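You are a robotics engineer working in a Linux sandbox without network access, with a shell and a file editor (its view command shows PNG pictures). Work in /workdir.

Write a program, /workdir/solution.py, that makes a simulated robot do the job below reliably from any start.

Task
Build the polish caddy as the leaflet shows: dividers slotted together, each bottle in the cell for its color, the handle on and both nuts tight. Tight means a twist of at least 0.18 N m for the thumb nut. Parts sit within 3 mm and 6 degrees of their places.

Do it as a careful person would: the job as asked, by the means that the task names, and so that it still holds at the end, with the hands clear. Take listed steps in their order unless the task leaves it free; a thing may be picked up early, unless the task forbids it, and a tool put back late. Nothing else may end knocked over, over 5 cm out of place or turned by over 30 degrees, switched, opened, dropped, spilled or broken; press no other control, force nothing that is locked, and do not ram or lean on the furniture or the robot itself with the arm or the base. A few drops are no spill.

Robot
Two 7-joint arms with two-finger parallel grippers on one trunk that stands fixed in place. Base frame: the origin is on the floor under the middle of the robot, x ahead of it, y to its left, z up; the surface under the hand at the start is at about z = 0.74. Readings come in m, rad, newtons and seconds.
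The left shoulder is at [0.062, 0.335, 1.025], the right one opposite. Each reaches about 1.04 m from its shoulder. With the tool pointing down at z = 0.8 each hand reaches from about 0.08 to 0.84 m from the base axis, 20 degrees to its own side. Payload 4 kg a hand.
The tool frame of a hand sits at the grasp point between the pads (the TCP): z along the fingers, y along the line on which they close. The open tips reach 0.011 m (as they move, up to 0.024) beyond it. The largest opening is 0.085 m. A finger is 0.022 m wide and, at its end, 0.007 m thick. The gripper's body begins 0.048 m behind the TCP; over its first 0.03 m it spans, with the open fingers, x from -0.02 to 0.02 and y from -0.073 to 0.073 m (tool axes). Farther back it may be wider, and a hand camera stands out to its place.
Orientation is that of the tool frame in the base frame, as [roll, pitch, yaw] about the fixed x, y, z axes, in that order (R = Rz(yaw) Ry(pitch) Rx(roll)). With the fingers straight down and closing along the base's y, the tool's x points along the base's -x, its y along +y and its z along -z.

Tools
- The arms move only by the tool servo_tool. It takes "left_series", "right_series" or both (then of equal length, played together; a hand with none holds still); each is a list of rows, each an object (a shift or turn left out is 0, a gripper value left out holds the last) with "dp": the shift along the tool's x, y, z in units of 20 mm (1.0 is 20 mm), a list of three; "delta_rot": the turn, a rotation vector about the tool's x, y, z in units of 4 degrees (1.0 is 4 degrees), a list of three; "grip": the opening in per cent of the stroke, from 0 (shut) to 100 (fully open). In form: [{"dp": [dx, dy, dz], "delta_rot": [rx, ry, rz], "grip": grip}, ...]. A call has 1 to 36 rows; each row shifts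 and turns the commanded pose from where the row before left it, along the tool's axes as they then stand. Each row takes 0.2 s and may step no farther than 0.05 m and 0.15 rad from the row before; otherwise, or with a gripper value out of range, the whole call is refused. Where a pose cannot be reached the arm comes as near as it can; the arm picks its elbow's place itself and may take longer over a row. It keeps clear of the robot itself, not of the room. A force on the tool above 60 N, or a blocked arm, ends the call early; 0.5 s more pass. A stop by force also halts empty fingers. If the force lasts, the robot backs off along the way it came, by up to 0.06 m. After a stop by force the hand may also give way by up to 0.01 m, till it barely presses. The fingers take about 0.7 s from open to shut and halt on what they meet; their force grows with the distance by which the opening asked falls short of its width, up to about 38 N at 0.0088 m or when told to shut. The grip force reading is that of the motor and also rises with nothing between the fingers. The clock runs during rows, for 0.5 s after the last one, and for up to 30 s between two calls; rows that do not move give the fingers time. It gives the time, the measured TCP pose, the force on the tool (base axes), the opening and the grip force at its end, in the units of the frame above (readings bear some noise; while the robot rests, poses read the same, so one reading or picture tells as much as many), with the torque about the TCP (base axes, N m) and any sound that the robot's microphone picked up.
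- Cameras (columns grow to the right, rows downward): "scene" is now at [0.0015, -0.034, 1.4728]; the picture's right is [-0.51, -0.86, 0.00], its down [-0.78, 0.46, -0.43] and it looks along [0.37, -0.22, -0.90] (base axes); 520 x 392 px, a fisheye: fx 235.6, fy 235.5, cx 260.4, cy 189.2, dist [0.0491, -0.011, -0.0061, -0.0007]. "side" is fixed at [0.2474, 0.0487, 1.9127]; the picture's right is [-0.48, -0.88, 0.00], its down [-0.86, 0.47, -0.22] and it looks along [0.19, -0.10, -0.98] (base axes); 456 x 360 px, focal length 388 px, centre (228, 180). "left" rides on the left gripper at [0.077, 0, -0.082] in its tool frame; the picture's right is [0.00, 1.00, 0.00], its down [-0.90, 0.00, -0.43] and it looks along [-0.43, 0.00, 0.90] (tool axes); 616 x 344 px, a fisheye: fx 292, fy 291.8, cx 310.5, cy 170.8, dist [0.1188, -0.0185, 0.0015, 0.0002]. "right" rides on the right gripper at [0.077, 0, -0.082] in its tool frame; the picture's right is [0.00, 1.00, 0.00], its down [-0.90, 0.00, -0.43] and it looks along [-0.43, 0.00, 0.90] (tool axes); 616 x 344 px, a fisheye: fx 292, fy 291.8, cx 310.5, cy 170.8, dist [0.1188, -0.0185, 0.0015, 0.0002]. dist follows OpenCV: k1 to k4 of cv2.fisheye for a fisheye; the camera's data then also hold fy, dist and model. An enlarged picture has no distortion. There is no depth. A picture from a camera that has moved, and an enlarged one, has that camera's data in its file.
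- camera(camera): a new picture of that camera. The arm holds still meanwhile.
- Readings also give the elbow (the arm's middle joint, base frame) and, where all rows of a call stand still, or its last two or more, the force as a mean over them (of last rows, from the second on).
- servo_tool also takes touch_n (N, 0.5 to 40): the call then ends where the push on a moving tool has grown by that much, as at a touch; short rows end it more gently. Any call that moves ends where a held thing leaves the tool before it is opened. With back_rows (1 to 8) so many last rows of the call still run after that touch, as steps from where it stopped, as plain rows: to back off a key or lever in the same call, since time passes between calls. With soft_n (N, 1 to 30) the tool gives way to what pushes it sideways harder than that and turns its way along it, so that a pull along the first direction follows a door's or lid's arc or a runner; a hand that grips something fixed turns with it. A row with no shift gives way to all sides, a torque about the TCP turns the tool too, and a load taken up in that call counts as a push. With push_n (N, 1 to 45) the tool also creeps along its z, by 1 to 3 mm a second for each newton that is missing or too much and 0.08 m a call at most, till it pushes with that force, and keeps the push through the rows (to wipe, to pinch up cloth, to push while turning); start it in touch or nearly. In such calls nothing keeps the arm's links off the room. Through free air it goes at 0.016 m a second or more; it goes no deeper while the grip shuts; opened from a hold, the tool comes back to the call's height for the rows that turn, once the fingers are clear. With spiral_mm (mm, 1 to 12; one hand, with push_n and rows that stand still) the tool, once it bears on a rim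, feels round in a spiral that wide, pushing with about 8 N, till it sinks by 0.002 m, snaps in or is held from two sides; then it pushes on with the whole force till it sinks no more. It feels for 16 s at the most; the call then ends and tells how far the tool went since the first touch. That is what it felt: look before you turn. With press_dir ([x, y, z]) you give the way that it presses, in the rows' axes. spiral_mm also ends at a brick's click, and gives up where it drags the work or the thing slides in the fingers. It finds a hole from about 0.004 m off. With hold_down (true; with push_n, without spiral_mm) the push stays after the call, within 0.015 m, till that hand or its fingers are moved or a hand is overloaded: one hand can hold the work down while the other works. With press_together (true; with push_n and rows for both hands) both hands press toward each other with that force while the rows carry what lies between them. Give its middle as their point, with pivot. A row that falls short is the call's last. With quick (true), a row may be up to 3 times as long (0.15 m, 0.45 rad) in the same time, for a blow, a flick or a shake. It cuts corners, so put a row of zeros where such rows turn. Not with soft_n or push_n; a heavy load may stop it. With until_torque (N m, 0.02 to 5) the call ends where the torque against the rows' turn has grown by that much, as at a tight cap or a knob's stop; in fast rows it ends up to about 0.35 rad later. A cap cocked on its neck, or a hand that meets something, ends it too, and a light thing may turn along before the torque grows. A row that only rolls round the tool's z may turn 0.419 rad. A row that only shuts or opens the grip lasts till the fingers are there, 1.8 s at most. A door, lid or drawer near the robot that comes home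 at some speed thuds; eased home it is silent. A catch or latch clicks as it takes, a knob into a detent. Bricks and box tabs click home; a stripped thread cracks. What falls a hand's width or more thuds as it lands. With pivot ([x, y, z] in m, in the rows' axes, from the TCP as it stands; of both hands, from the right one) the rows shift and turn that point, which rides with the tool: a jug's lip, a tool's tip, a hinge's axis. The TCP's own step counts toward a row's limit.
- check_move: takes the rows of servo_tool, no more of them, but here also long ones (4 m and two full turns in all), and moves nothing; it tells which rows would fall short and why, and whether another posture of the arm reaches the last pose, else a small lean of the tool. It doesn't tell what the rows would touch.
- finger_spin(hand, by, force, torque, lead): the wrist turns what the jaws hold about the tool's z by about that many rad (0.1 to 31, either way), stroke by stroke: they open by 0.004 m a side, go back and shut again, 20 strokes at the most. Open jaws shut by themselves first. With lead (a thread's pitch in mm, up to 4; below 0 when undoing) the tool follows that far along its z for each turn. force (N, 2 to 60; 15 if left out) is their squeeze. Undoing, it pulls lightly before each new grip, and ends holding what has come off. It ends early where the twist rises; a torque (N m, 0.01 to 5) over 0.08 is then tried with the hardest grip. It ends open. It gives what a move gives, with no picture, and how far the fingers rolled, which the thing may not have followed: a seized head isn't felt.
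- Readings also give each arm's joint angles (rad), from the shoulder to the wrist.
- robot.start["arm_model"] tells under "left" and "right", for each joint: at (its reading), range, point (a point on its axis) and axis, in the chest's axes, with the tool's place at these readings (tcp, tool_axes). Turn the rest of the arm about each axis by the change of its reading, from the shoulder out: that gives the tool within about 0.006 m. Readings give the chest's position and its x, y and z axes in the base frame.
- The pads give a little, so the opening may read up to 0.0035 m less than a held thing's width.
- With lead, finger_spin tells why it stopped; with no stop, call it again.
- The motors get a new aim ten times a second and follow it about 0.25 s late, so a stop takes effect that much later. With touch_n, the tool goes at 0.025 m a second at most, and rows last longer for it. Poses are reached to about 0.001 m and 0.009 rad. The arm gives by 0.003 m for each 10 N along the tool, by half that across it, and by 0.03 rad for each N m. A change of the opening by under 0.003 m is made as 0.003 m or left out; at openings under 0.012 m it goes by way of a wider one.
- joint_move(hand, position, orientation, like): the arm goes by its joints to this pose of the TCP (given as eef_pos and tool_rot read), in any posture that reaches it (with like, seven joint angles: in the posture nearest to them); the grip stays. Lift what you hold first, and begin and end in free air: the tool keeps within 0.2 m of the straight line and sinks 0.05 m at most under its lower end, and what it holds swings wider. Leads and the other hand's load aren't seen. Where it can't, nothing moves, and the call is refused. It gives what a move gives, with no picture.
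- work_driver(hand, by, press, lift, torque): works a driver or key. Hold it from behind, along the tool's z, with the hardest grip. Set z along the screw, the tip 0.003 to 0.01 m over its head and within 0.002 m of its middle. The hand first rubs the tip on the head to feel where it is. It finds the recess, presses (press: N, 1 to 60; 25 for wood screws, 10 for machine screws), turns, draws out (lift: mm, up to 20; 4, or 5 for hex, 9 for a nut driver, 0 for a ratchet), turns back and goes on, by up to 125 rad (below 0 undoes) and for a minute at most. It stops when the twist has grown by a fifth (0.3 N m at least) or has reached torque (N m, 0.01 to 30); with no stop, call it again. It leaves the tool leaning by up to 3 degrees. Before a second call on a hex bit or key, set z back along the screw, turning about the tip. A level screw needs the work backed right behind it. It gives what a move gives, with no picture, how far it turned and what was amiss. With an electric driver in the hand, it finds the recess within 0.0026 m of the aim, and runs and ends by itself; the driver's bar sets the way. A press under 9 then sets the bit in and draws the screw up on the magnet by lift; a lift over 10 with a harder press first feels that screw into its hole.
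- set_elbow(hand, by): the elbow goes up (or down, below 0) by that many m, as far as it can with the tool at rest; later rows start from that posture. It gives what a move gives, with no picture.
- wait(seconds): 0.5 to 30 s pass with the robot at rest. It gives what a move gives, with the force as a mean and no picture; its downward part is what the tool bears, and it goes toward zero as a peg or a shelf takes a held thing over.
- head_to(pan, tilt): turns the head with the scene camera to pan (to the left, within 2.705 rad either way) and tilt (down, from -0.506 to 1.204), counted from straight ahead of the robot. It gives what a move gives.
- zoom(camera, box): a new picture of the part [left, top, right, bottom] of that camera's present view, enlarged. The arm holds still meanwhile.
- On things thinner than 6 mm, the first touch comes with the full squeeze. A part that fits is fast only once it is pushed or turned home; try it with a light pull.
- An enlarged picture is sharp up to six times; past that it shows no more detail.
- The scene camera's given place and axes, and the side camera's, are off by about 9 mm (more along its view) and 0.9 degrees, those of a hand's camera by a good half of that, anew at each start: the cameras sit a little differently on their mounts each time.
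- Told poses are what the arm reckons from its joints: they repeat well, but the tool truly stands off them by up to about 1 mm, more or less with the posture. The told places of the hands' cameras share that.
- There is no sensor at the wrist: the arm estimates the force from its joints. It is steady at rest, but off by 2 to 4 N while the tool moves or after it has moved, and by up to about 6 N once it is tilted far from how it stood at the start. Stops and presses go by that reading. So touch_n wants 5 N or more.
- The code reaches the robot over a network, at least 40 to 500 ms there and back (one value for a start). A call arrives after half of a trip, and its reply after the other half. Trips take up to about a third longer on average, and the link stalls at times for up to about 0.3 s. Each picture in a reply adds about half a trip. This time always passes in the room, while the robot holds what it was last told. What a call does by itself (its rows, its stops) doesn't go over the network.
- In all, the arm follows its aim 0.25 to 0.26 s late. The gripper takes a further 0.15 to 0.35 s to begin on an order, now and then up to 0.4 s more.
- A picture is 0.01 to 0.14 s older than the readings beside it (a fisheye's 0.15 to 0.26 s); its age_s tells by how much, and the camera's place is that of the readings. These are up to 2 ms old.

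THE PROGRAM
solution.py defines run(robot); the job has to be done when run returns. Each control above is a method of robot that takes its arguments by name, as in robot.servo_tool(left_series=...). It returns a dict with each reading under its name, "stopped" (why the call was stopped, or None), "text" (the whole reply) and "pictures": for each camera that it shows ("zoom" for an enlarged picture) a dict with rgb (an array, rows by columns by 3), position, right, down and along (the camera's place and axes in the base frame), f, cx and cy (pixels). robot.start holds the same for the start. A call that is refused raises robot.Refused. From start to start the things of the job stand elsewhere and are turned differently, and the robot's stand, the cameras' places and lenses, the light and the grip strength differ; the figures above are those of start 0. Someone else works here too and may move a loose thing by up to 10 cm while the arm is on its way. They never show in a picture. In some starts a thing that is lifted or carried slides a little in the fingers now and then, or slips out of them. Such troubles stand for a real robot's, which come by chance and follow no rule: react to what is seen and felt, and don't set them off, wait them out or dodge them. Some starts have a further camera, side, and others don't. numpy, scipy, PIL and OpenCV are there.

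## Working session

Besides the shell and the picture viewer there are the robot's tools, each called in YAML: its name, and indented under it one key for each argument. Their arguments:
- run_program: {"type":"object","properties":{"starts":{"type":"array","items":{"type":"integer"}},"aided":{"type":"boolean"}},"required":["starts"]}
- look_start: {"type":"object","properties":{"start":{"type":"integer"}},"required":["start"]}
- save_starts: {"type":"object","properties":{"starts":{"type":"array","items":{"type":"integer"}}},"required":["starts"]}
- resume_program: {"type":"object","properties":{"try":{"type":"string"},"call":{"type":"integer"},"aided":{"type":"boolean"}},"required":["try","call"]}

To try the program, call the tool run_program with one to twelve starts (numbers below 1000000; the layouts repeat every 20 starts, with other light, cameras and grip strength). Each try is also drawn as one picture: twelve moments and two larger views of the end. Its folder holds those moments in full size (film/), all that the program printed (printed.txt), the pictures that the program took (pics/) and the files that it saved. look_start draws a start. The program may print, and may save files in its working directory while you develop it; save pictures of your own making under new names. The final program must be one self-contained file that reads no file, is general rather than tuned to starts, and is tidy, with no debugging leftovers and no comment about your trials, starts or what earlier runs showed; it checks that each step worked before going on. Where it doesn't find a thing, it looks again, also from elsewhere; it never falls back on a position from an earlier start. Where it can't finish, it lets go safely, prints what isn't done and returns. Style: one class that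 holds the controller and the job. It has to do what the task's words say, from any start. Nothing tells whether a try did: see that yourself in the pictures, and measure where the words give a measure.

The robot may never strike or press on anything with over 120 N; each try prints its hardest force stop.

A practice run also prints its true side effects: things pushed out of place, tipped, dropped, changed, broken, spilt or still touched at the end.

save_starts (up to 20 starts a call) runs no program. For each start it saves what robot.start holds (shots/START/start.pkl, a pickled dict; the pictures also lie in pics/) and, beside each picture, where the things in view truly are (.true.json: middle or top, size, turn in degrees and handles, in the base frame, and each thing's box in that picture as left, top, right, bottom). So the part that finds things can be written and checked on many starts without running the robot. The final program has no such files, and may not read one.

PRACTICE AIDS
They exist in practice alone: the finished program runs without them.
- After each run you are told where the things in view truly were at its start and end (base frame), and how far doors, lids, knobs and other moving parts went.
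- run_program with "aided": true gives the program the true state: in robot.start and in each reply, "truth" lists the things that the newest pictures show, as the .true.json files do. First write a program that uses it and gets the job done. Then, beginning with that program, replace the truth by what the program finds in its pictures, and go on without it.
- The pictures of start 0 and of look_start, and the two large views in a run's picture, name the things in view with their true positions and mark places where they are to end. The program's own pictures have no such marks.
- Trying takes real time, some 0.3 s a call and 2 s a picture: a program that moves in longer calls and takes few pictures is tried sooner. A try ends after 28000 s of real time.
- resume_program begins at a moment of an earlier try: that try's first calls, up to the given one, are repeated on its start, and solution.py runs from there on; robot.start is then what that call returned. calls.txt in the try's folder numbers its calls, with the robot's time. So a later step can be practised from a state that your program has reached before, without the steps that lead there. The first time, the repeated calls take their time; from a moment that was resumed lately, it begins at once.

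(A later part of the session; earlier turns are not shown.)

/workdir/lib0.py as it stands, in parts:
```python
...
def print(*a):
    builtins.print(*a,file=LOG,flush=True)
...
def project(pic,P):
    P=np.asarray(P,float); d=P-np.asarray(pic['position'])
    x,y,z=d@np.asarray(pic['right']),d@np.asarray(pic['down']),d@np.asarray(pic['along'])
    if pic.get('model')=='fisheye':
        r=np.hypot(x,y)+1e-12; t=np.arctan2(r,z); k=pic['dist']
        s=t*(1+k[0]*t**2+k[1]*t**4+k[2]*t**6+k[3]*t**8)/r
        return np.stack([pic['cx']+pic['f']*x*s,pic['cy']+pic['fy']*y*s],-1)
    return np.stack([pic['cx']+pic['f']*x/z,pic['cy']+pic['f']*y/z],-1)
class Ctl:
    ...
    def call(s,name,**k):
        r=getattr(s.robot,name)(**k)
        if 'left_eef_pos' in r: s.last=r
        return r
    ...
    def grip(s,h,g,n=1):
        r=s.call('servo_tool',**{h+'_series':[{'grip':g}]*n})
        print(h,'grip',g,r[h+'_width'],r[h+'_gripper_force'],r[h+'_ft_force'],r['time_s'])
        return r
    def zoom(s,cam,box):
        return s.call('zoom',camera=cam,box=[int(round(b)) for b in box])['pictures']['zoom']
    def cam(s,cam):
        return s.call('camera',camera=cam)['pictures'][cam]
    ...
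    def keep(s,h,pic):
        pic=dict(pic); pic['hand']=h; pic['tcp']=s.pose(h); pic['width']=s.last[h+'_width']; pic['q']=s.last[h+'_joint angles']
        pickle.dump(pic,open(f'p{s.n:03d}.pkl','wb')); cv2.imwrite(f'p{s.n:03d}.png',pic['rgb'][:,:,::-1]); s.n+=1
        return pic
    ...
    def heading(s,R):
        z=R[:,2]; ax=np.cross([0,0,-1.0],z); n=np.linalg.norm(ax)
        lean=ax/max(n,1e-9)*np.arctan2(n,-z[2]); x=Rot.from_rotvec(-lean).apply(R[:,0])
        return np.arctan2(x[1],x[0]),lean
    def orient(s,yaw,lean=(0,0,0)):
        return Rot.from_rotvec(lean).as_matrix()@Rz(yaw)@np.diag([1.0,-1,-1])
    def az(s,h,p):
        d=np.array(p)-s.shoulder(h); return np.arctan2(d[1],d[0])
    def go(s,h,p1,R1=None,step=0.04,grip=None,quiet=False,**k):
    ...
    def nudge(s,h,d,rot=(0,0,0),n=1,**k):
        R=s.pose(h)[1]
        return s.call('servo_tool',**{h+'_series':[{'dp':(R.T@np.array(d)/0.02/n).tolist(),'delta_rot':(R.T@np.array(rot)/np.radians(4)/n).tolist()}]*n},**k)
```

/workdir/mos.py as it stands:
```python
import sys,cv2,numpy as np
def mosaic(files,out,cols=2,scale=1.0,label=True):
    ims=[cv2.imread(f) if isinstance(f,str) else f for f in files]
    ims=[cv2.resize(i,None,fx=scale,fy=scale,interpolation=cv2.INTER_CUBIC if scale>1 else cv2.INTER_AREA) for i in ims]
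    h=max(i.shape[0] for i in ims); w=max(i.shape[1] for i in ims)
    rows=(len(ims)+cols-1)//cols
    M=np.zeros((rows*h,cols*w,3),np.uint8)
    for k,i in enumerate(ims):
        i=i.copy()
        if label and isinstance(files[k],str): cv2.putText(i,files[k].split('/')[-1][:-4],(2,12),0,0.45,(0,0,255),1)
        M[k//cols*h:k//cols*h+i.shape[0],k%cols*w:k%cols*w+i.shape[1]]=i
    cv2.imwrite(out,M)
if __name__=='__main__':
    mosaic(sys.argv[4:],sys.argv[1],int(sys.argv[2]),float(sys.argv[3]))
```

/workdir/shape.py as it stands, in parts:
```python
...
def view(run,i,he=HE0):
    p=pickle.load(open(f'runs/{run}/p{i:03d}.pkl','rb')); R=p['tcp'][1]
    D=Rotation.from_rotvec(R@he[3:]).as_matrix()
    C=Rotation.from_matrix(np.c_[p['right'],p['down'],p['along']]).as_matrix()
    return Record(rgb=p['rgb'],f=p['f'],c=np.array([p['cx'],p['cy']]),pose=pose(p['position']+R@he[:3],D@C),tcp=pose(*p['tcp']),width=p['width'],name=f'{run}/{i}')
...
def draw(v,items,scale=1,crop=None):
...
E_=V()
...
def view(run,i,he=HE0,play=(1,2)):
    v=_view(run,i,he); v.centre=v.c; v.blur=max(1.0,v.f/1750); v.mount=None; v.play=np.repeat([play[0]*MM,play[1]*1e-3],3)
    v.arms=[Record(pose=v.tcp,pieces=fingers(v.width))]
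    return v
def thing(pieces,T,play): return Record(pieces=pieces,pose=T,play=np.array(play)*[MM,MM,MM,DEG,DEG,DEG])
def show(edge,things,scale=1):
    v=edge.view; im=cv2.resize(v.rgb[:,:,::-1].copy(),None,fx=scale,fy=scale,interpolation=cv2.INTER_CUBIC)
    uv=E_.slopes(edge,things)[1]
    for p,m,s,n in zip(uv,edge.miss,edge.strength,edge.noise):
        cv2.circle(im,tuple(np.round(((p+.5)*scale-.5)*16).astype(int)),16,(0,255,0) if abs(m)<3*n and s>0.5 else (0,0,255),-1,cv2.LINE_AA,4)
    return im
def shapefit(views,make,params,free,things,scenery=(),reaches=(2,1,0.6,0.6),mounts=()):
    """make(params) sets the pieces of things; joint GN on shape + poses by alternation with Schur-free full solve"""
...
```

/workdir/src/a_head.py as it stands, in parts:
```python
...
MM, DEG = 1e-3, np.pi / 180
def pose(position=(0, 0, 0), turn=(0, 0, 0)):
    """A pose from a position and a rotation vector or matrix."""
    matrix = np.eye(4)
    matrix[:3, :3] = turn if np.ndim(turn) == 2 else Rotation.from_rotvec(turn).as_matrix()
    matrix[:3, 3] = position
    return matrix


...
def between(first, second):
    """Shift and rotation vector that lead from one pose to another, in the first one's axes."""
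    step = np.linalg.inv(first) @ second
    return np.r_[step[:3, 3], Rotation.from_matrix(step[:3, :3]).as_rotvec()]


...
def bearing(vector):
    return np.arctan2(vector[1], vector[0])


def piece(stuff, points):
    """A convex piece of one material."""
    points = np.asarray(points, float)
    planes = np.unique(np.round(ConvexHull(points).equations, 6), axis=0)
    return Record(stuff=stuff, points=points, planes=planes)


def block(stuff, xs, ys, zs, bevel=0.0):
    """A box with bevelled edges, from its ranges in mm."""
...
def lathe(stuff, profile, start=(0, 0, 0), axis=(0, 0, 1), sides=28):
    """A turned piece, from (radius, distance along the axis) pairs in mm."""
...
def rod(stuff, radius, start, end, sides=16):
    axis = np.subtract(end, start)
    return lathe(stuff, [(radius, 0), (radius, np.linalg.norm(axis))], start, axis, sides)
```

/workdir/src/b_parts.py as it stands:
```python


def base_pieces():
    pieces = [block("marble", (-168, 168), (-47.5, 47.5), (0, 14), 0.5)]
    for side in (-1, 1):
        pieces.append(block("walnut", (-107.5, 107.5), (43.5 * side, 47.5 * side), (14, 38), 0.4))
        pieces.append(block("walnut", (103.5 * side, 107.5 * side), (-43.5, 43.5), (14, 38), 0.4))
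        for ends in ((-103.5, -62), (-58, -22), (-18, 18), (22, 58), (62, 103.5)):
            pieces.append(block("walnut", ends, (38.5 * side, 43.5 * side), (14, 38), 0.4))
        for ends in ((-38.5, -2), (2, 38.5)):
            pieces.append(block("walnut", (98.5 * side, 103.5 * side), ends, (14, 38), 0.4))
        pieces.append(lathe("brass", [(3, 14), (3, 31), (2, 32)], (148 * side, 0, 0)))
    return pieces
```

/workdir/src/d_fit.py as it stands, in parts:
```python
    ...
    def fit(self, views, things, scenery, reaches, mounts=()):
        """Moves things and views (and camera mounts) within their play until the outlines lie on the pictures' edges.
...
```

```bash
cd /workdir && cat > t8.py <<'E'
from shape import *
vs=[view('005_start0',i,play=(0.7,1.5)) for i in (29,30,31,32,34,35,36,37,39,40,41,42)]+[view('010_start0',i,play=(0.7,1.5)) for i in (22,20,19,14)]
H=thing(None,pose((0.5955,-0.100,0.74),(0,0,90.2*DEG)),(5,5,0,0,0,2))
S=thing(None,pose((0.5955,-0.100,0.74),(0,0,90.2*DEG)),(5,5,0,0,0,2))
N=thing(None,pose((0.5241,-0.0681,0.74)),(5,5,0,0,0,0))
B=thing(None,pose((0.4635,-0.120,0.74)),(5,5,0,0,0,0))
B2=thing(None,pose((0.532,-0.226,0.74)),(5,5,0,0,0,0))
B3=thing(None,pose((0.46,-0.267,0.74)),(5,5,0,0,0,0))
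P=dict(sl=171,sw=25,sz=6,f0=110.5,f1=163.5,fw=11.5,fz=10,lx=118,rr=3,top=134,br=18,gr=8.5,gl=51,px=150,pr=2.5,pz=18,
 nr=13,nb=7,n0=5,n1=16,nc=1,bR=16.5,b0=2,b1=35,b2=44,bn=8,c0=48,cr0=8,cr1=7,c1=77)
def make(p):
    p=Record(**p); h=[]; s=[block('birch',(-p.sl,p.sl),(-p.sw,p.sw),(0,p.sz),0.4)]
    for k in (-1,1):
        h.append(block('brass',(k*p.f0,k*p.f1),(-p.fw,p.fw),(p.sz,p.fz),0.3))
        path=[(p.lx,p.fz)]+[(p.lx-p.br+p.br*np.cos(a),p.top-p.br+p.br*np.sin(a)) for a in np.linspace(0,np.pi/2,4)]+[(p.gl,p.top)]
        for a,b in zip(path,path[1:]): h.append(rod('brass',p.rr,(k*a[0],0,a[1]),(k*b[0],0,b[1])))
        s.append(rod('birch',p.pr,(k*p.px,0,p.sz),(k*p.px,0,p.pz)))
    h.append(lathe('walnut',[(p.gr-2,-p.gl),(p.gr,-p.gl+2),(p.gr,p.gl-2),(p.gr-2,p.gl)],(0,0,p.top),(1,0,0)))
    H.pieces=h; S.pieces=s
    N.pieces=[lathe('brass',[(p.nb,0),(p.nb,p.n0)]),lathe('brass',[(p.nr-p.nc,p.n0),(p.nr,p.n0+p.nc),(p.nr,p.n1-p.nc),(p.nr-p.nc,p.n1)])]
    for b,col in ((B,'white'),(B2,'blue'),(B3,'pink')):
        b.pieces=[lathe(col,[(p.bR-p.b0,0),(p.bR,p.b0),(p.bR,p.b1),(p.bR-2,p.b1*.45+p.b2*.55),(p.bn,p.b2)]),lathe('brass',[(p.cr0,p.b2),(p.cr0,p.c0)]),lathe(col,[(p.cr0,p.c0),(p.cr1,p.c1-1),(p.cr1-1,p.c1)])]
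make(P); T=[H,S,N,B,B2,B3]; E_.fit(vs,T,[],[3*MM,2*MM])
edges=shapefit(vs,make,P,[k for k in P if k not in('nc','bn')],T,reaches=(2,2,1.5,1,.6,.6))
for t in T: print(t.pose[:3,3]*1e3,np.degrees(bearing(t.pose[:,0])))
mosaic([show(edges[i],T) for i in (0,1,6,12,13,14)],'v/a.png',3)
E
python3 t8.py
```

```text
sl=170.64±0.17 sw=25.30±0.06 sz=7.47±0.16 f0=110.23±0.21 f1=163.81±0.20 fw=10.71±0.07 fz=11.86±0.19 lx=116.71±0.16 rr=2.60±0.03 top=133.07±0.15 br=20.44±0.00 gr=8.59±0.04 gl=50.43±0.25 px=150.52±0.18 pr=3.11±0.09 pz=20.04±0.35 nr=13.32±0.08 nb=7.70±0.23 n0=5.30±0.25 n1=16.22±0.20 bR=16.51±0.06 b0=3.24±0.25 b1=33.84±0.41 b2=42.45±0.29 c0=46.94±0.28 cr0=8.54±0.11 cr1=8.01±0.11 c1=76.97±0.26
match [np.float64(0.83), np.float64(0.86), np.float64(0.87), np.float64(0.84), np.float64(0.6), np.float64(0.7)] rms px [0.35, 0.34, 0.41, 0.29, 0.34, 0.43, 0.38, 0.46, 0.46, 0.46, 0.31, 0.36, 0.43, 0.18, 0.53, 0.3]
[ 595.39 -100.39  740.  ] 90.26755608065211
[ 595.49 -100.74  740.  ] 90.26203398180392
[523.79 -68.31 740.  ] -1.2181192738227994e-11
[ 463.93 -120.93  740.  ] 4.9870696184465964e-12
[ 532.74 -226.79  740.  ] 6.263560483824051e-12
[ 461.09 -267.3   740.  ] -2.7563772372091164e-12
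```

View /workdir/v/a.png

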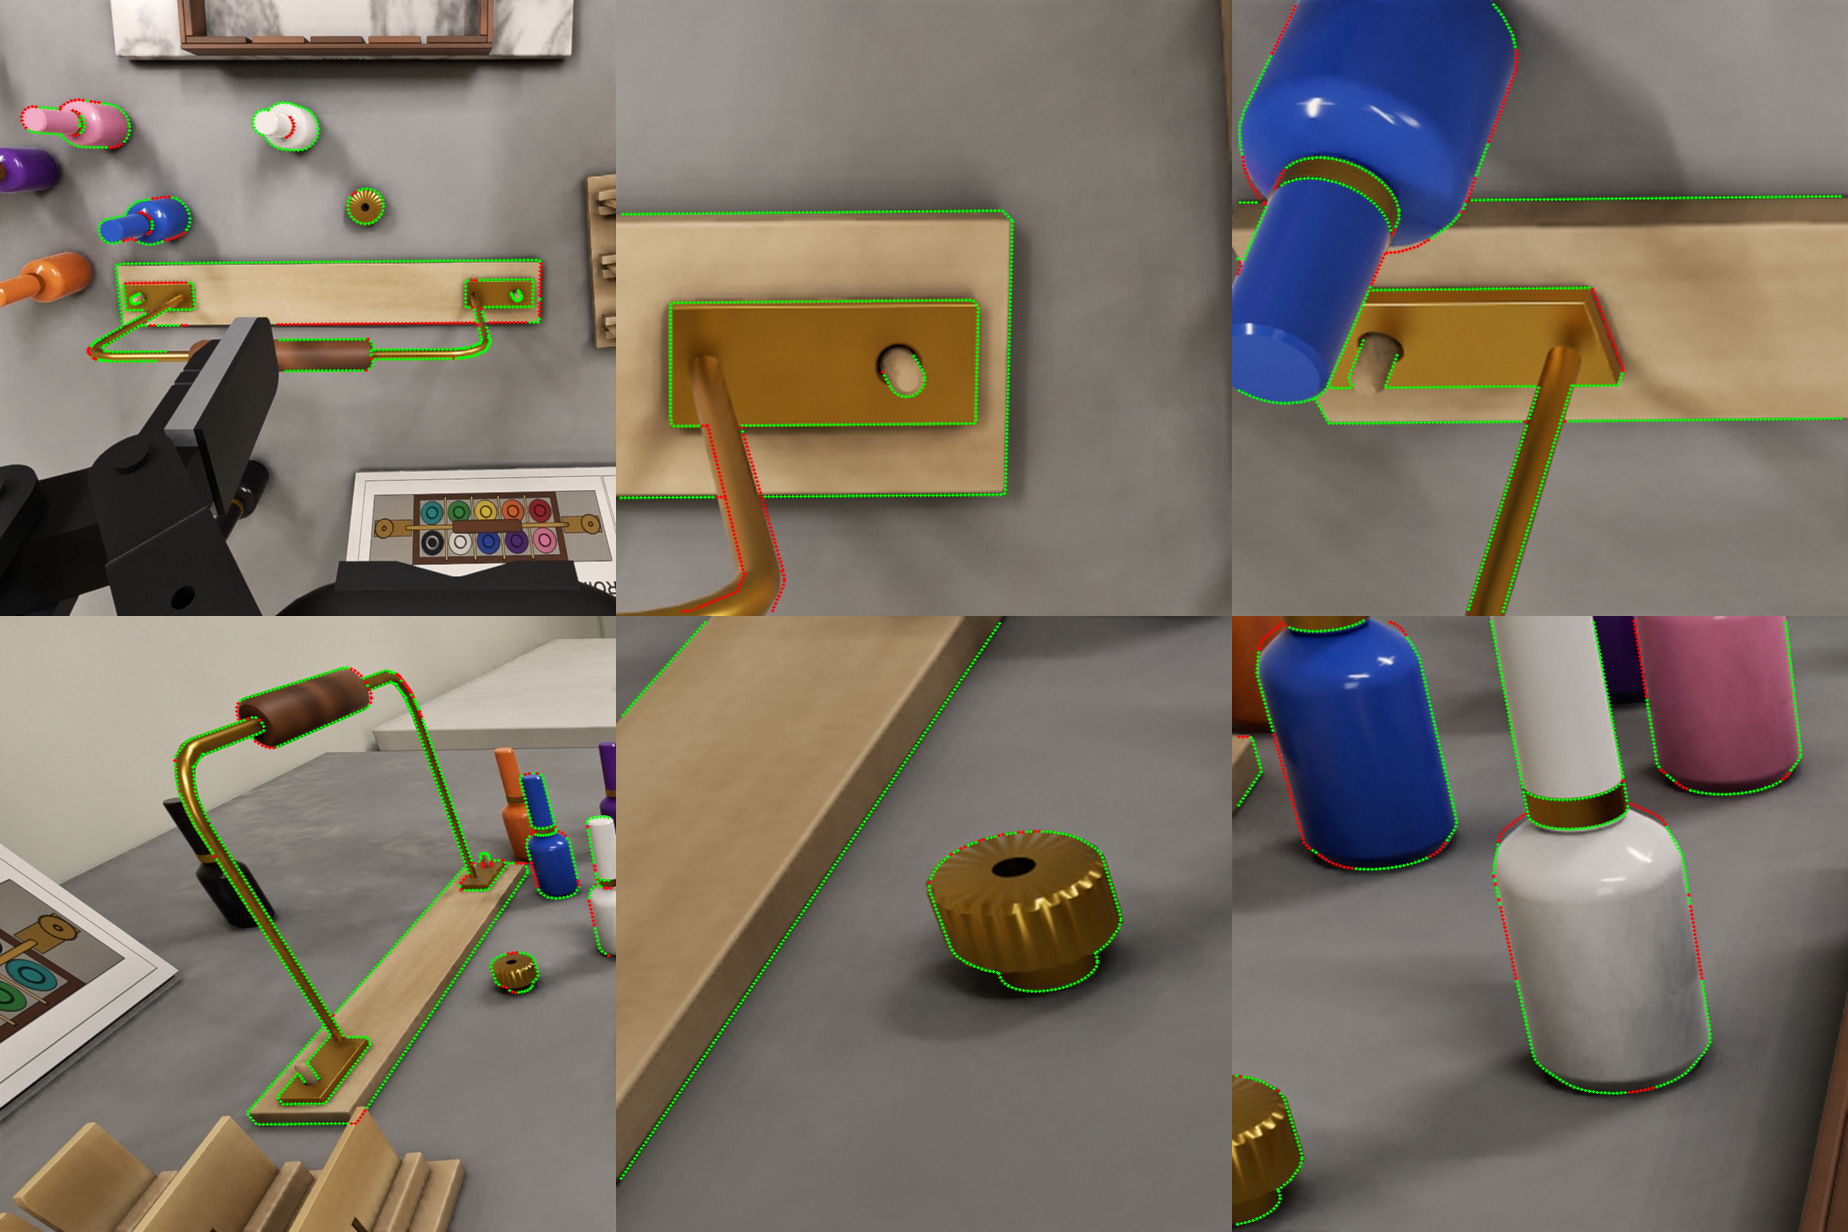

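```bash
cd /workdir && cat > t9.py <<'E'
from shape import *
vs=[view('005_start0',i,play=(0.7,1.5)) for i in (44,45,46,48,49,50,52,53,54)]
T0=pose((0.5623,0.2200,0.74),(0,0,-84*DEG))
K=thing(None,T0,(5,5,0,0,0,2))
D=[thing(None,T0@pose(np.array(o)*MM),(1,1,0,2,0,0.3)) for o in ((0,50,8),(58,0,8),(-58,0,8),(58,-50,8),(-58,-50,8))]
P=dict(kl=113,kw=70,kz=8,rl=108,r0=2,r1=8,rz=20,sw=2,sd=19,ch=2,ll=103,t=1.5,sl=43)
def make(p):
    p=Record(**p); k=[block('birch',(-p.kl,p.kl),(-p.kw,p.kw),(0,p.kz),0.4)]
    for y in (-50,0,50):
        for s in (-1,1): k.append(block('birch',(-p.rl,p.rl),(y+s*p.r0,y+s*p.r1),(p.kz,p.rz),0.4))
    K.pieces=k
    l=[block('birch',(-p.ll,p.ll),(-p.t,p.t),(0,p.sd))]
    for a,b in ((-p.ll,-60-p.sw),(-60+p.sw,-20-p.sw),(-20+p.sw,20-p.sw),(20+p.sw,60-p.sw),(60+p.sw,p.ll)):
        ca,cb=p.ch*(a>-100),p.ch*(b<100)
        l.append(piece('birch',np.array([(x,y,z) for y in(-p.t,p.t) for x,z in ((a,p.sd),(b,p.sd),(a,38-1.5*p.ch),(b,38-1.5*p.ch),(a+ca,38),(b-cb,38))])*MM))
    D[0].pieces=l
    for d in D[1:]: d.pieces=[block('birch',(-p.sl,p.sl),(-p.t,p.t),(p.sd,38))]+[block('birch',(s*p.sw,s*p.sl),(-p.t,p.t),(0,p.sd)) for s in(-1,1)]
make(P); T=[K]+D; E_.fit(vs,T,[],[6*MM,3*MM,2*MM])
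edges=shapefit(vs,make,P,'kl kw kz sw sd ch ll'.split(),T,reaches=(4,2,2,1.5,1,.6,.6))
for t in T: print(between(K.pose,t.pose)*1e3)
print(K.pose[:3,3]*1e3,np.degrees(bearing(K.pose[:,0])))
mosaic([draw(vs[i],[(t.pose,t.pieces) for t in T]) for i in (0,1,4,5,6,7)],'v/a.png',3)
E
python3 t9.py
```

```text
kl=113.26±0.27 kw=69.92±0.17 kz=8.15±0.53 sw=2.08±0.07 sd=19.06±0.32 ch=1.71±0.22 ll=102.74±0.27
match [np.float64(0.72), np.float64(0.95), np.float64(0.78), np.float64(0.74), np.float64(0.91), np.float64(0.72)] rms px [0.19, 0.15, 0.16, 0.21, 0.13, 0.11, 0.21, 0.09, 0.16]
[ 0. -0.  0. -0. -0. -0.]
[ -3.15  49.4    8.01 -31.68  -0.05   3.52]
[54.62 -0.01  8.   -3.21 -0.01  3.2 ]
[-61.09  -0.12   8.   -11.59  -0.02   3.48]
[ 54.72 -49.81   8.    -0.83  -0.     3.03]
[-61.08 -50.14   8.    -7.55  -0.01   3.7 ]
[562.9  216.94 740.  ] -84.19921595627729
```

View /workdir/v/a.png

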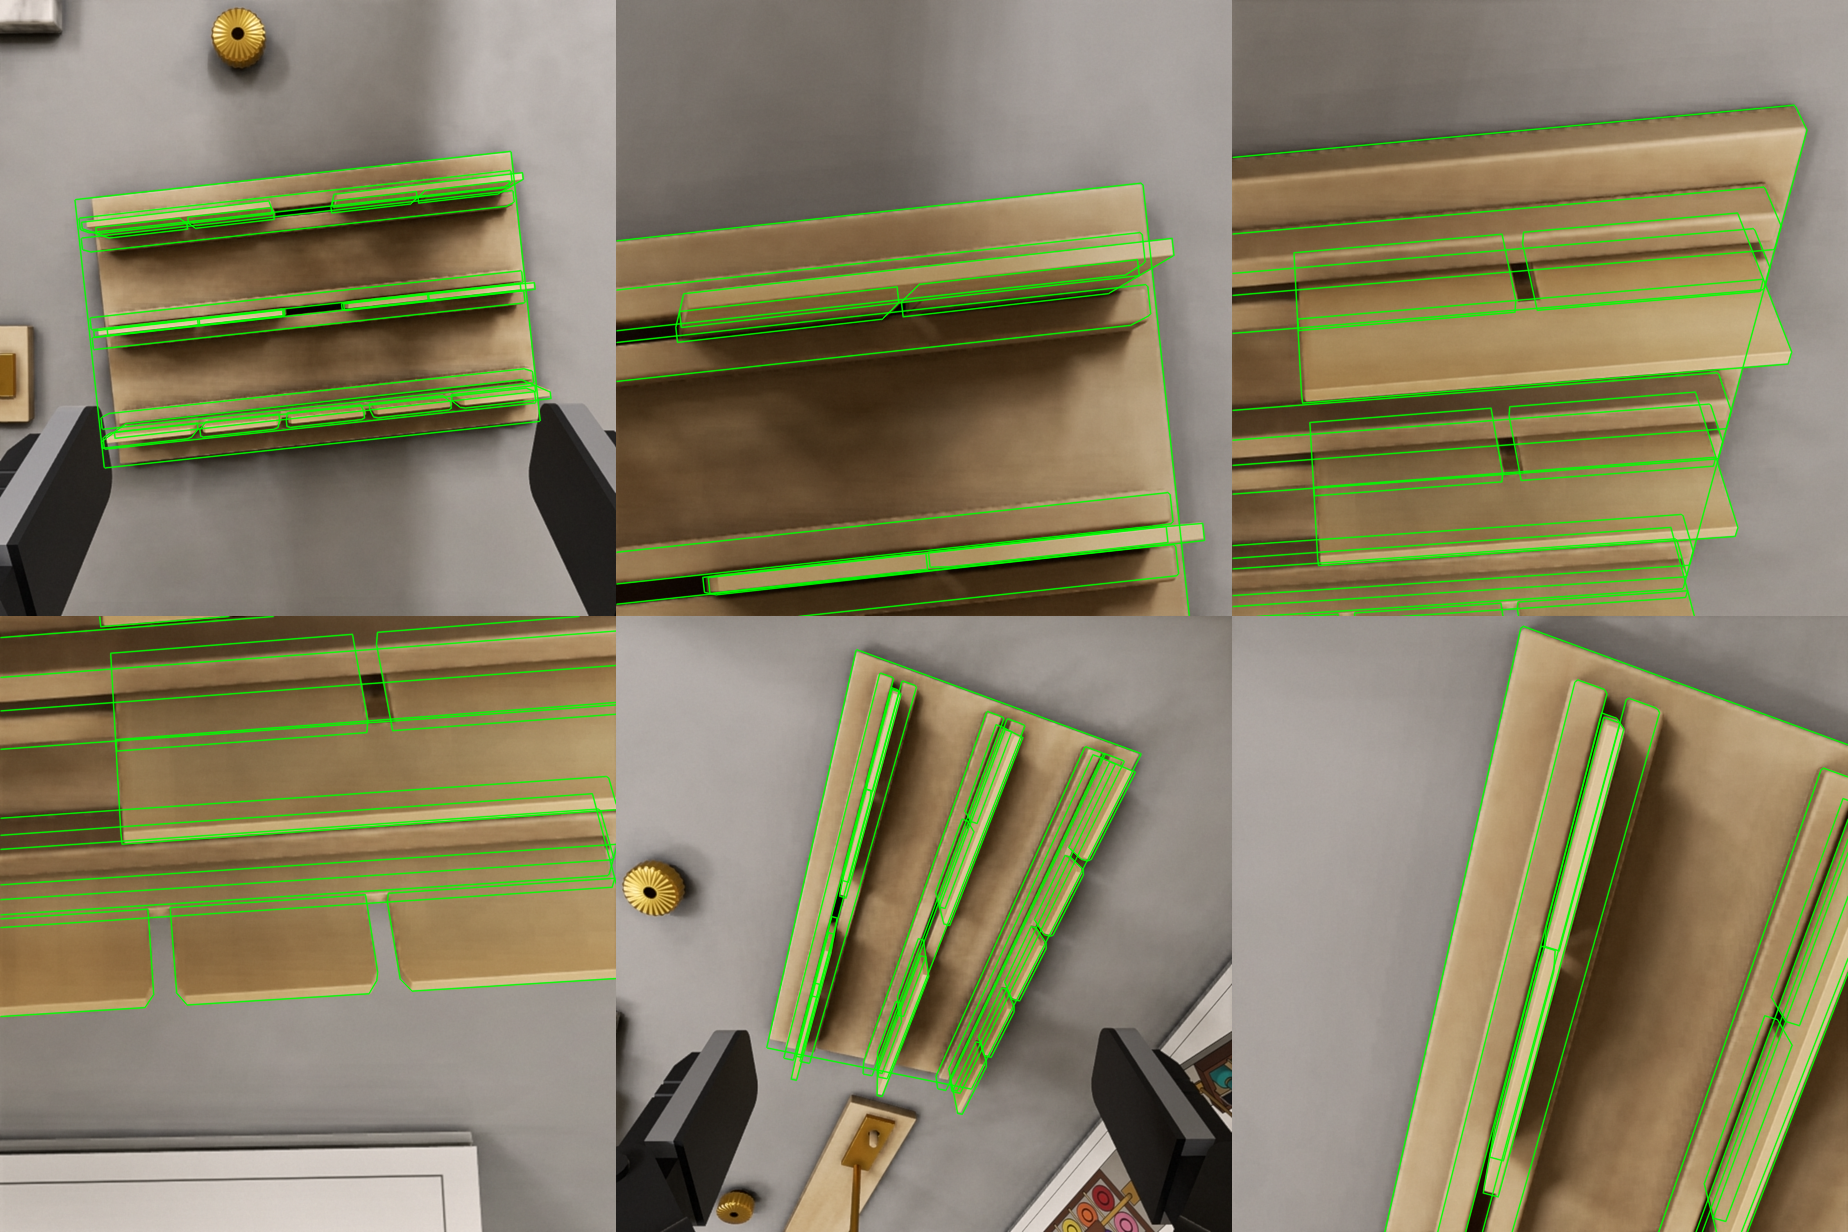

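```bash
cd /workdir
cat > e8.py <<'E'
def settle(c,h,P,R):
    P=np.array(P)
    for k in range(4):
        e=P-c.pose(h)[0]; er=Rot.from_matrix(R@c.pose(h)[1].T).as_rotvec()
        if np.hypot(*e[:2])<0.00025 and abs(er[2])<0.002: break
        c.nudge(h,e+[0,0,0.003],er); c.nudge(h,[0,0,-0.003])
def scene(c,P,r=25):
    uv=project(c.sc,P); return c.keep('left',c.zoom('scene',[uv[0]-r,uv[1]-r,uv[0]+r,uv[1]+r]))
def brief(r): return r['text'].split('time_s')[0]+' | '+r['text'].split('head pan')[-1][22:]
def run(robot):
    c=Ctl(robot); d=np.radians
    c.go('left',[0.3,0.55,1.08],c.orient(c.az('left',[0.3,0.55,1.08])))
    c.call('head_to',pan=-0.2,tilt=1.1); c.sc=c.cam('scene')
    C=np.array([0.3650,-0.0806,0.74]); cy=d(89.65)
    ex=np.array([np.cos(cy),np.sin(cy),0]); ey=np.array([-ex[1],ex[0],0])
    h='right'
    # bottle
    B=np.array([0.4638,-0.1205,0.815]); R=c.orient(d(45))
    c.go(h,B+[0,0,0.13],R); c.go(h,B+[0,0,0.05],R,grip=45); c.go(h,B,R,step=0.015); c.keep(h,c.zoom(h,[160,40,460,340])) #0
    c.grip(h,0); c.go(h,B+[0,0,0.07],R,step=0.02); c.keep(h,c.zoom(h,[160,40,460,340]))   #1
    G=C+ex*0.04+ey*0.02+[0,0,0.075+0.014]
    c.go(h,G+[0,0,0.05],R); c.keep(h,c.zoom(h,[160,40,460,340])); scene(c,G-[0,0,0.02],35) #2,3
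    c.go(h,G-[0,0,0.003],R,step=0.005,touch_n=6); c.grip(h,32); c.go(h,G+[0,0,0.13],R)
    # handle
    H=np.array([0.5954,-0.1005,0.873+0.008]); R=c.orient(d(90.26))
    c.go(h,H+[0,0,0.07],R,grip=50); c.go(h,H,R,step=0.015); c.grip(h,0); c.keep(h,c.zoom(h,[160,0,460,340])) #4
    c.go(h,H+[0,0,0.10],R,step=0.01)
    R=c.orient(cy); G=C+[0,0,0.014+0.125+0.008]
    c.go(h,G+[0,0,0.09],R); c.go(h,G+[0,0,0.022],R,step=0.015); settle(c,h,G+[0,0,0.022],R)
    c.keep(h,c.zoom(h,[160,0,460,340])); scene(c,C+ex*0.14+[0,0,0.03]); scene(c,C-ex*0.14+[0,0,0.03]); scene(c,C+[0,0,0.06],70) #5-8
    c.go(h,G-[0,0,0.003],R,step=0.005,touch_n=6); c.grip(h,45); c.go(h,G+[0,0,0.1],R)
    c.go(h,[0.3,-0.55,1.08],c.orient(c.az(h,[0.3,-0.55,1.08])))
    scene(c,C+[0,0,0.06],70) #9
    h='left'
    N=np.array([0.5238,-0.0683,0.74+0.005+0.024]); R=c.orient(d(-90))
    c.go(h,N+[0,0,0.2],R,grip=50); c.go(h,N+[0,0,0.04],R); c.go(h,N,R,step=0.015);  c.keep(h,c.zoom(h,[210,90,410,290])) #10
    c.grip(h,0); c.keep(h,c.zoom(h,[210,90,410,290])) #11
    c.go(h,N+[0,0,0.17],R); R=c.orient(cy); S=C+ex*0.15+[0,0,0.031+0.029]
    c.go(h,S+[0,0,0.14],R); c.go(h,S+[0,0,0.012],R,step=0.015); settle(c,h,S+[0,0,0.012],R)
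    c.keep(h,c.zoom(h,[210,60,410,290])); scene(c,S-[0,0,0.02]) #12,13
    r=c.go(h,S-[0,0,0.006],R,step=0.003,touch_n=6); print((c.pose(h)[0]-S)*1e3)
    scene(c,S,45) #14
    for k in range(2):
        r=c.call('finger_spin',hand=h,by=3.14,lead=1.0,torque=0.25); print(brief(r),(c.pose(h)[0]-S)*1e3,np.degrees(c.heading(c.pose(h)[1])[0]),r['left_width'],r['time_s'])
        scene(c,S,45); c.keep(h,c.zoom(h,[210,60,410,290]))
E
cat lib0.py e8.py > solution.py
```

```text
(no output)
```

run_program:
  starts: [0]
  aided: true

```text
start 0: the program ran to its end; ended at 135 s after 65 calls; force stops 0; side effects: none; picture: runs/011_start0/film.png
truly, at the start (base frame, m): caddy base middle [0.365, -0.08, 0.759], turned 89.0 degrees; long divider middle [0.612, 0.225, 0.767], turned -84.0 degrees; short divider middle [0.557, 0.278, 0.767], turned -84.0 degrees; short divider middle [0.568, 0.162, 0.767], turned -84.0 degrees; short divider middle [0.507, 0.273, 0.767], turned -84.0 degrees; short divider middle [0.518, 0.158, 0.767], turned -84.0 degrees; gel polish bottle middle [0.36, -0.448, 0.778], turned 141.0 degrees; gel polish bottle middle [0.575, -0.31, 0.778], turned 156.0 degrees; gel polish bottle middle [0.298, -0.569, 0.778], turned 84.0 degrees; gel polish bottle middle [0.393, -0.374, 0.778], turned 101.0 degrees; gel polish bottle middle [0.458, -0.414, 0.778], turned -82.0 degrees; gel polish bottle middle [0.46, -0.267, 0.778], turned -147.0 degrees; gel polish bottle middle [0.493, -0.327, 0.778], turned -20.0 degrees; gel polish bottle middle [0.532, -0.226, 0.778], turned 26.0 degrees; gel polish bottle middle [0.464, -0.12, 0.778], turned 131.0 degrees; gel polish bottle middle [0.76, -0.178, 0.778], turned -148.0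 degrees
truly, at the end (base frame, m): caddy base middle [0.364, -0.08, 0.759], turned 90.0 degrees; long divider middle [0.612, 0.225, 0.767], turned -84.0 degrees; short divider middle [0.557, 0.278, 0.767], turned -84.0 degrees; short divider middle [0.568, 0.162, 0.767], turned -84.0 degrees; short divider middle [0.507, 0.273, 0.767], turned -84.0 degrees; short divider middle [0.518, 0.158, 0.767], turned -84.0 degrees; gel polish bottle middle [0.36, -0.448, 0.778], turned 141.0 degrees; gel polish bottle middle [0.575, -0.31, 0.778], turned 156.0 degrees; gel polish bottle middle [0.298, -0.569, 0.778], turned 84.0 degrees; gel polish bottle middle [0.393, -0.374, 0.778], turned 101.0 degrees; gel polish bottle middle [0.458, -0.414, 0.778], turned -82.0 degrees; gel polish bottle middle [0.46, -0.267, 0.778], turned -147.0 degrees; gel polish bottle middle [0.493, -0.327, 0.778], turned -20.0 degrees; gel polish bottle middle [0.532, -0.226, 0.778], turned 26.0 degrees; gel polish bottle middle [0.343, -0.042, 0.792], turned 132.0 degrees; gel polish bottle middle [0.76, -0.178, 0.778], turned -148.0 degrees
```

```bash
cd /workdir && cat runs/011_start0/log.txt | sed 's/q \[[^]]*\]//' | cut -c1-420 && python3 mos.py v/a.png 5 0.6 runs/011_start0/p0*.png
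```

```text
left go [0.3  0.55 1.08] err [-1.1  0.3  1.1] [-0.01  0.15  0.33] F [0.0, -0.2, -0.4]  None 6.3
right go [ 0.4638 -0.1205  0.945 ] err [ 0.8 -0.2  1. ] [-0.02  0.15  0.21] F [1.6, -0.5, -0.4]  None 15.3
right go [ 0.4638 -0.1205  0.865 ] err [-0.1 -0.4 -0.2] [-0.15 -0.15 -0.42] F [1.4, -0.5, 1.6]  None 17.4
right go [ 0.4638 -0.1205  0.815 ] err [-0.6  0.9 -0.1] [ 0.19 -0.06  0.09] F [0.4, 0.8, 0.8]  None 19.1
right grip 0 0.0166 38.2 [1.4, 1.0, 0.5] 21.4
right go [ 0.4638 -0.1205  0.885 ] err [ 0.5 -0.3  0.1] [0.06 0.23 0.21] F [0.4, 0.0, -2.4]  None 23.1
right go [ 0.3452 -0.0405  0.879 ] err [-0.1  0.3 -0.5] [-0.06 -0.06 -0.02] F [1.0, 0.5, -0.5]  None 25.5
right go [ 0.3452 -0.0405  0.826 ] err [-0.1 -0.5  3.5] [-0.1   0.06 -0.02] F [0.8, -0.7, -0.1]  stopped in row 11 (right hand): the force on the tool changed by as much as was asked; the commanded pose now lies on the row's line, as far along as the tool got 30.1
right grip 32 0.0274 0.0 [1.0, -0.3, -0.7] 31.6
right go [ 0.3452 -0.0405  0.959 ] err [ 0.3 -0.   0.8] [-0.02 -0.02 -0.02] F [1.7, -0.5, -1.3]  None 33.5
right go [ 0.5954 -0.1005  0.951 ] err [ 0.1  0.4 -0.5] [-0.12  0.09  0.15] F [0.4, -0.6, -0.2]  None 36.0
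right go [ 0.5954 -0.1005  0.881 ] err [-0.6  0.2 -0.5] [ 0.12 -0.32  0.04] F [0.5, 0.9, 0.7]  None 38.0
right grip 0 0.0176 37.7 [0.7, 1.1, 0.7] 40.2
right go [ 0.5954 -0.1005  0.981 ] err [0.6 0.3 0.3] [-0.17  0.09  0.04] F [0.9, 0.0, -3.4]  None 44.0
right go [ 0.365  -0.0806  0.977 ] err [ 0.1  0.7 -0.2] [ 0.11 -0.21  0.07] F [2.0, -1.1, -2.6]  None 46.1
right go [ 0.365  -0.0806  0.909 ] err [-0.3 -0.6 -0.9] [-0.   -0.09 -0.04] F [1.6, 0.0, -1.6]  None 48.0
right go [ 0.365  -0.0806  0.884 ] err [0.2 0.1 2.7] [-0.   -0.21 -0.04] F [1.4, 1.2, -1.7]  stopped in row 5 (right hand): the force on the tool changed by as much as was asked; the commanded pose now lies on the row's line, as far along as the tool got 59.5
right grip 45 0.0389 0.0 [1.1, 0.8, 0.1] 61.0
right go [ 0.365  -0.0806  0.987 ] err [-0.6 -0.5  0.2] [-0.   -0.32 -0.04] F [1.8, 0.1, -0.5]  None 62.7
right go [ 0.3  -0.55  1.08] err [ 0.8 -0.8  0.9] [ 0.26  0.15 -0.06] F [1.0, 0.9, -0.3]  None 67.0
left go [ 0.5238 -0.0683  0.969 ] err [ 0.  -0.1  0.3] [ 0.11  0.09 -0.01] F [0.1, 0.9, -0.5]  None 72.1
left go [ 0.5238 -0.0683  0.809 ] err [ 0.6 -0.1  0.3] [ 0.11 -0.02 -0.01] F [0.7, -1.5, 0.4]  None 74.0
left go [ 0.5238 -0.0683  0.769 ] err [ 0.  -0.2 -0.4] [-0.11 -0.09 -0.01] F [0.3, 0.0, 1.8]  None 75.7
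left grip 0 0.0266 38.2 [-0.2, 0.8, 0.7] 77.9
left go [ 0.5238 -0.0683  0.939 ] err [-1.   0.  -0.3] [-0.11 -0.03 -0.01] F [0.0, -1.4, -2.4]  None 80.4
left go [0.3659 0.0694 0.94  ] err [-0.   0.5  1.1] [-0.17  0.02 -0.15] F [0.1, -1.1, -1.0]  None 85.9
left go [0.3659 0.0694 0.812 ] err [0.6 0.2 0.3] [-0.11  0.21  0.25] F [-1.4, -0.6, 0.4]  None 88.6
left go [0.3659 0.0694 0.794 ] err [0.3 0.5 3.9] [-0.17 -0.2  -0.27] F [0.5, 0.2, 1.0]  stopped in row 6 (left hand): the force on the tool changed by as much as was asked; the commanded pose now lies on the row's line, as far along as the tool got 101.1
[ 0.28370784  0.50279866 -2.1       ]
 | ]
fingers rolled: 2.409
strokes: 3
stopped: the twist at the wrist rose to the torque asked for [-0.41629216  0.00279866 -1.2       ] -10.315415475960428 0.04 119.9
 | ]
fingers rolled: 0.017
strokes: 2
stopped: the twist at the wrist rose to the torque asked for [-0.11629216 -0.39720134 -1.        ] -10.889220032709805 0.0392 133.2
```

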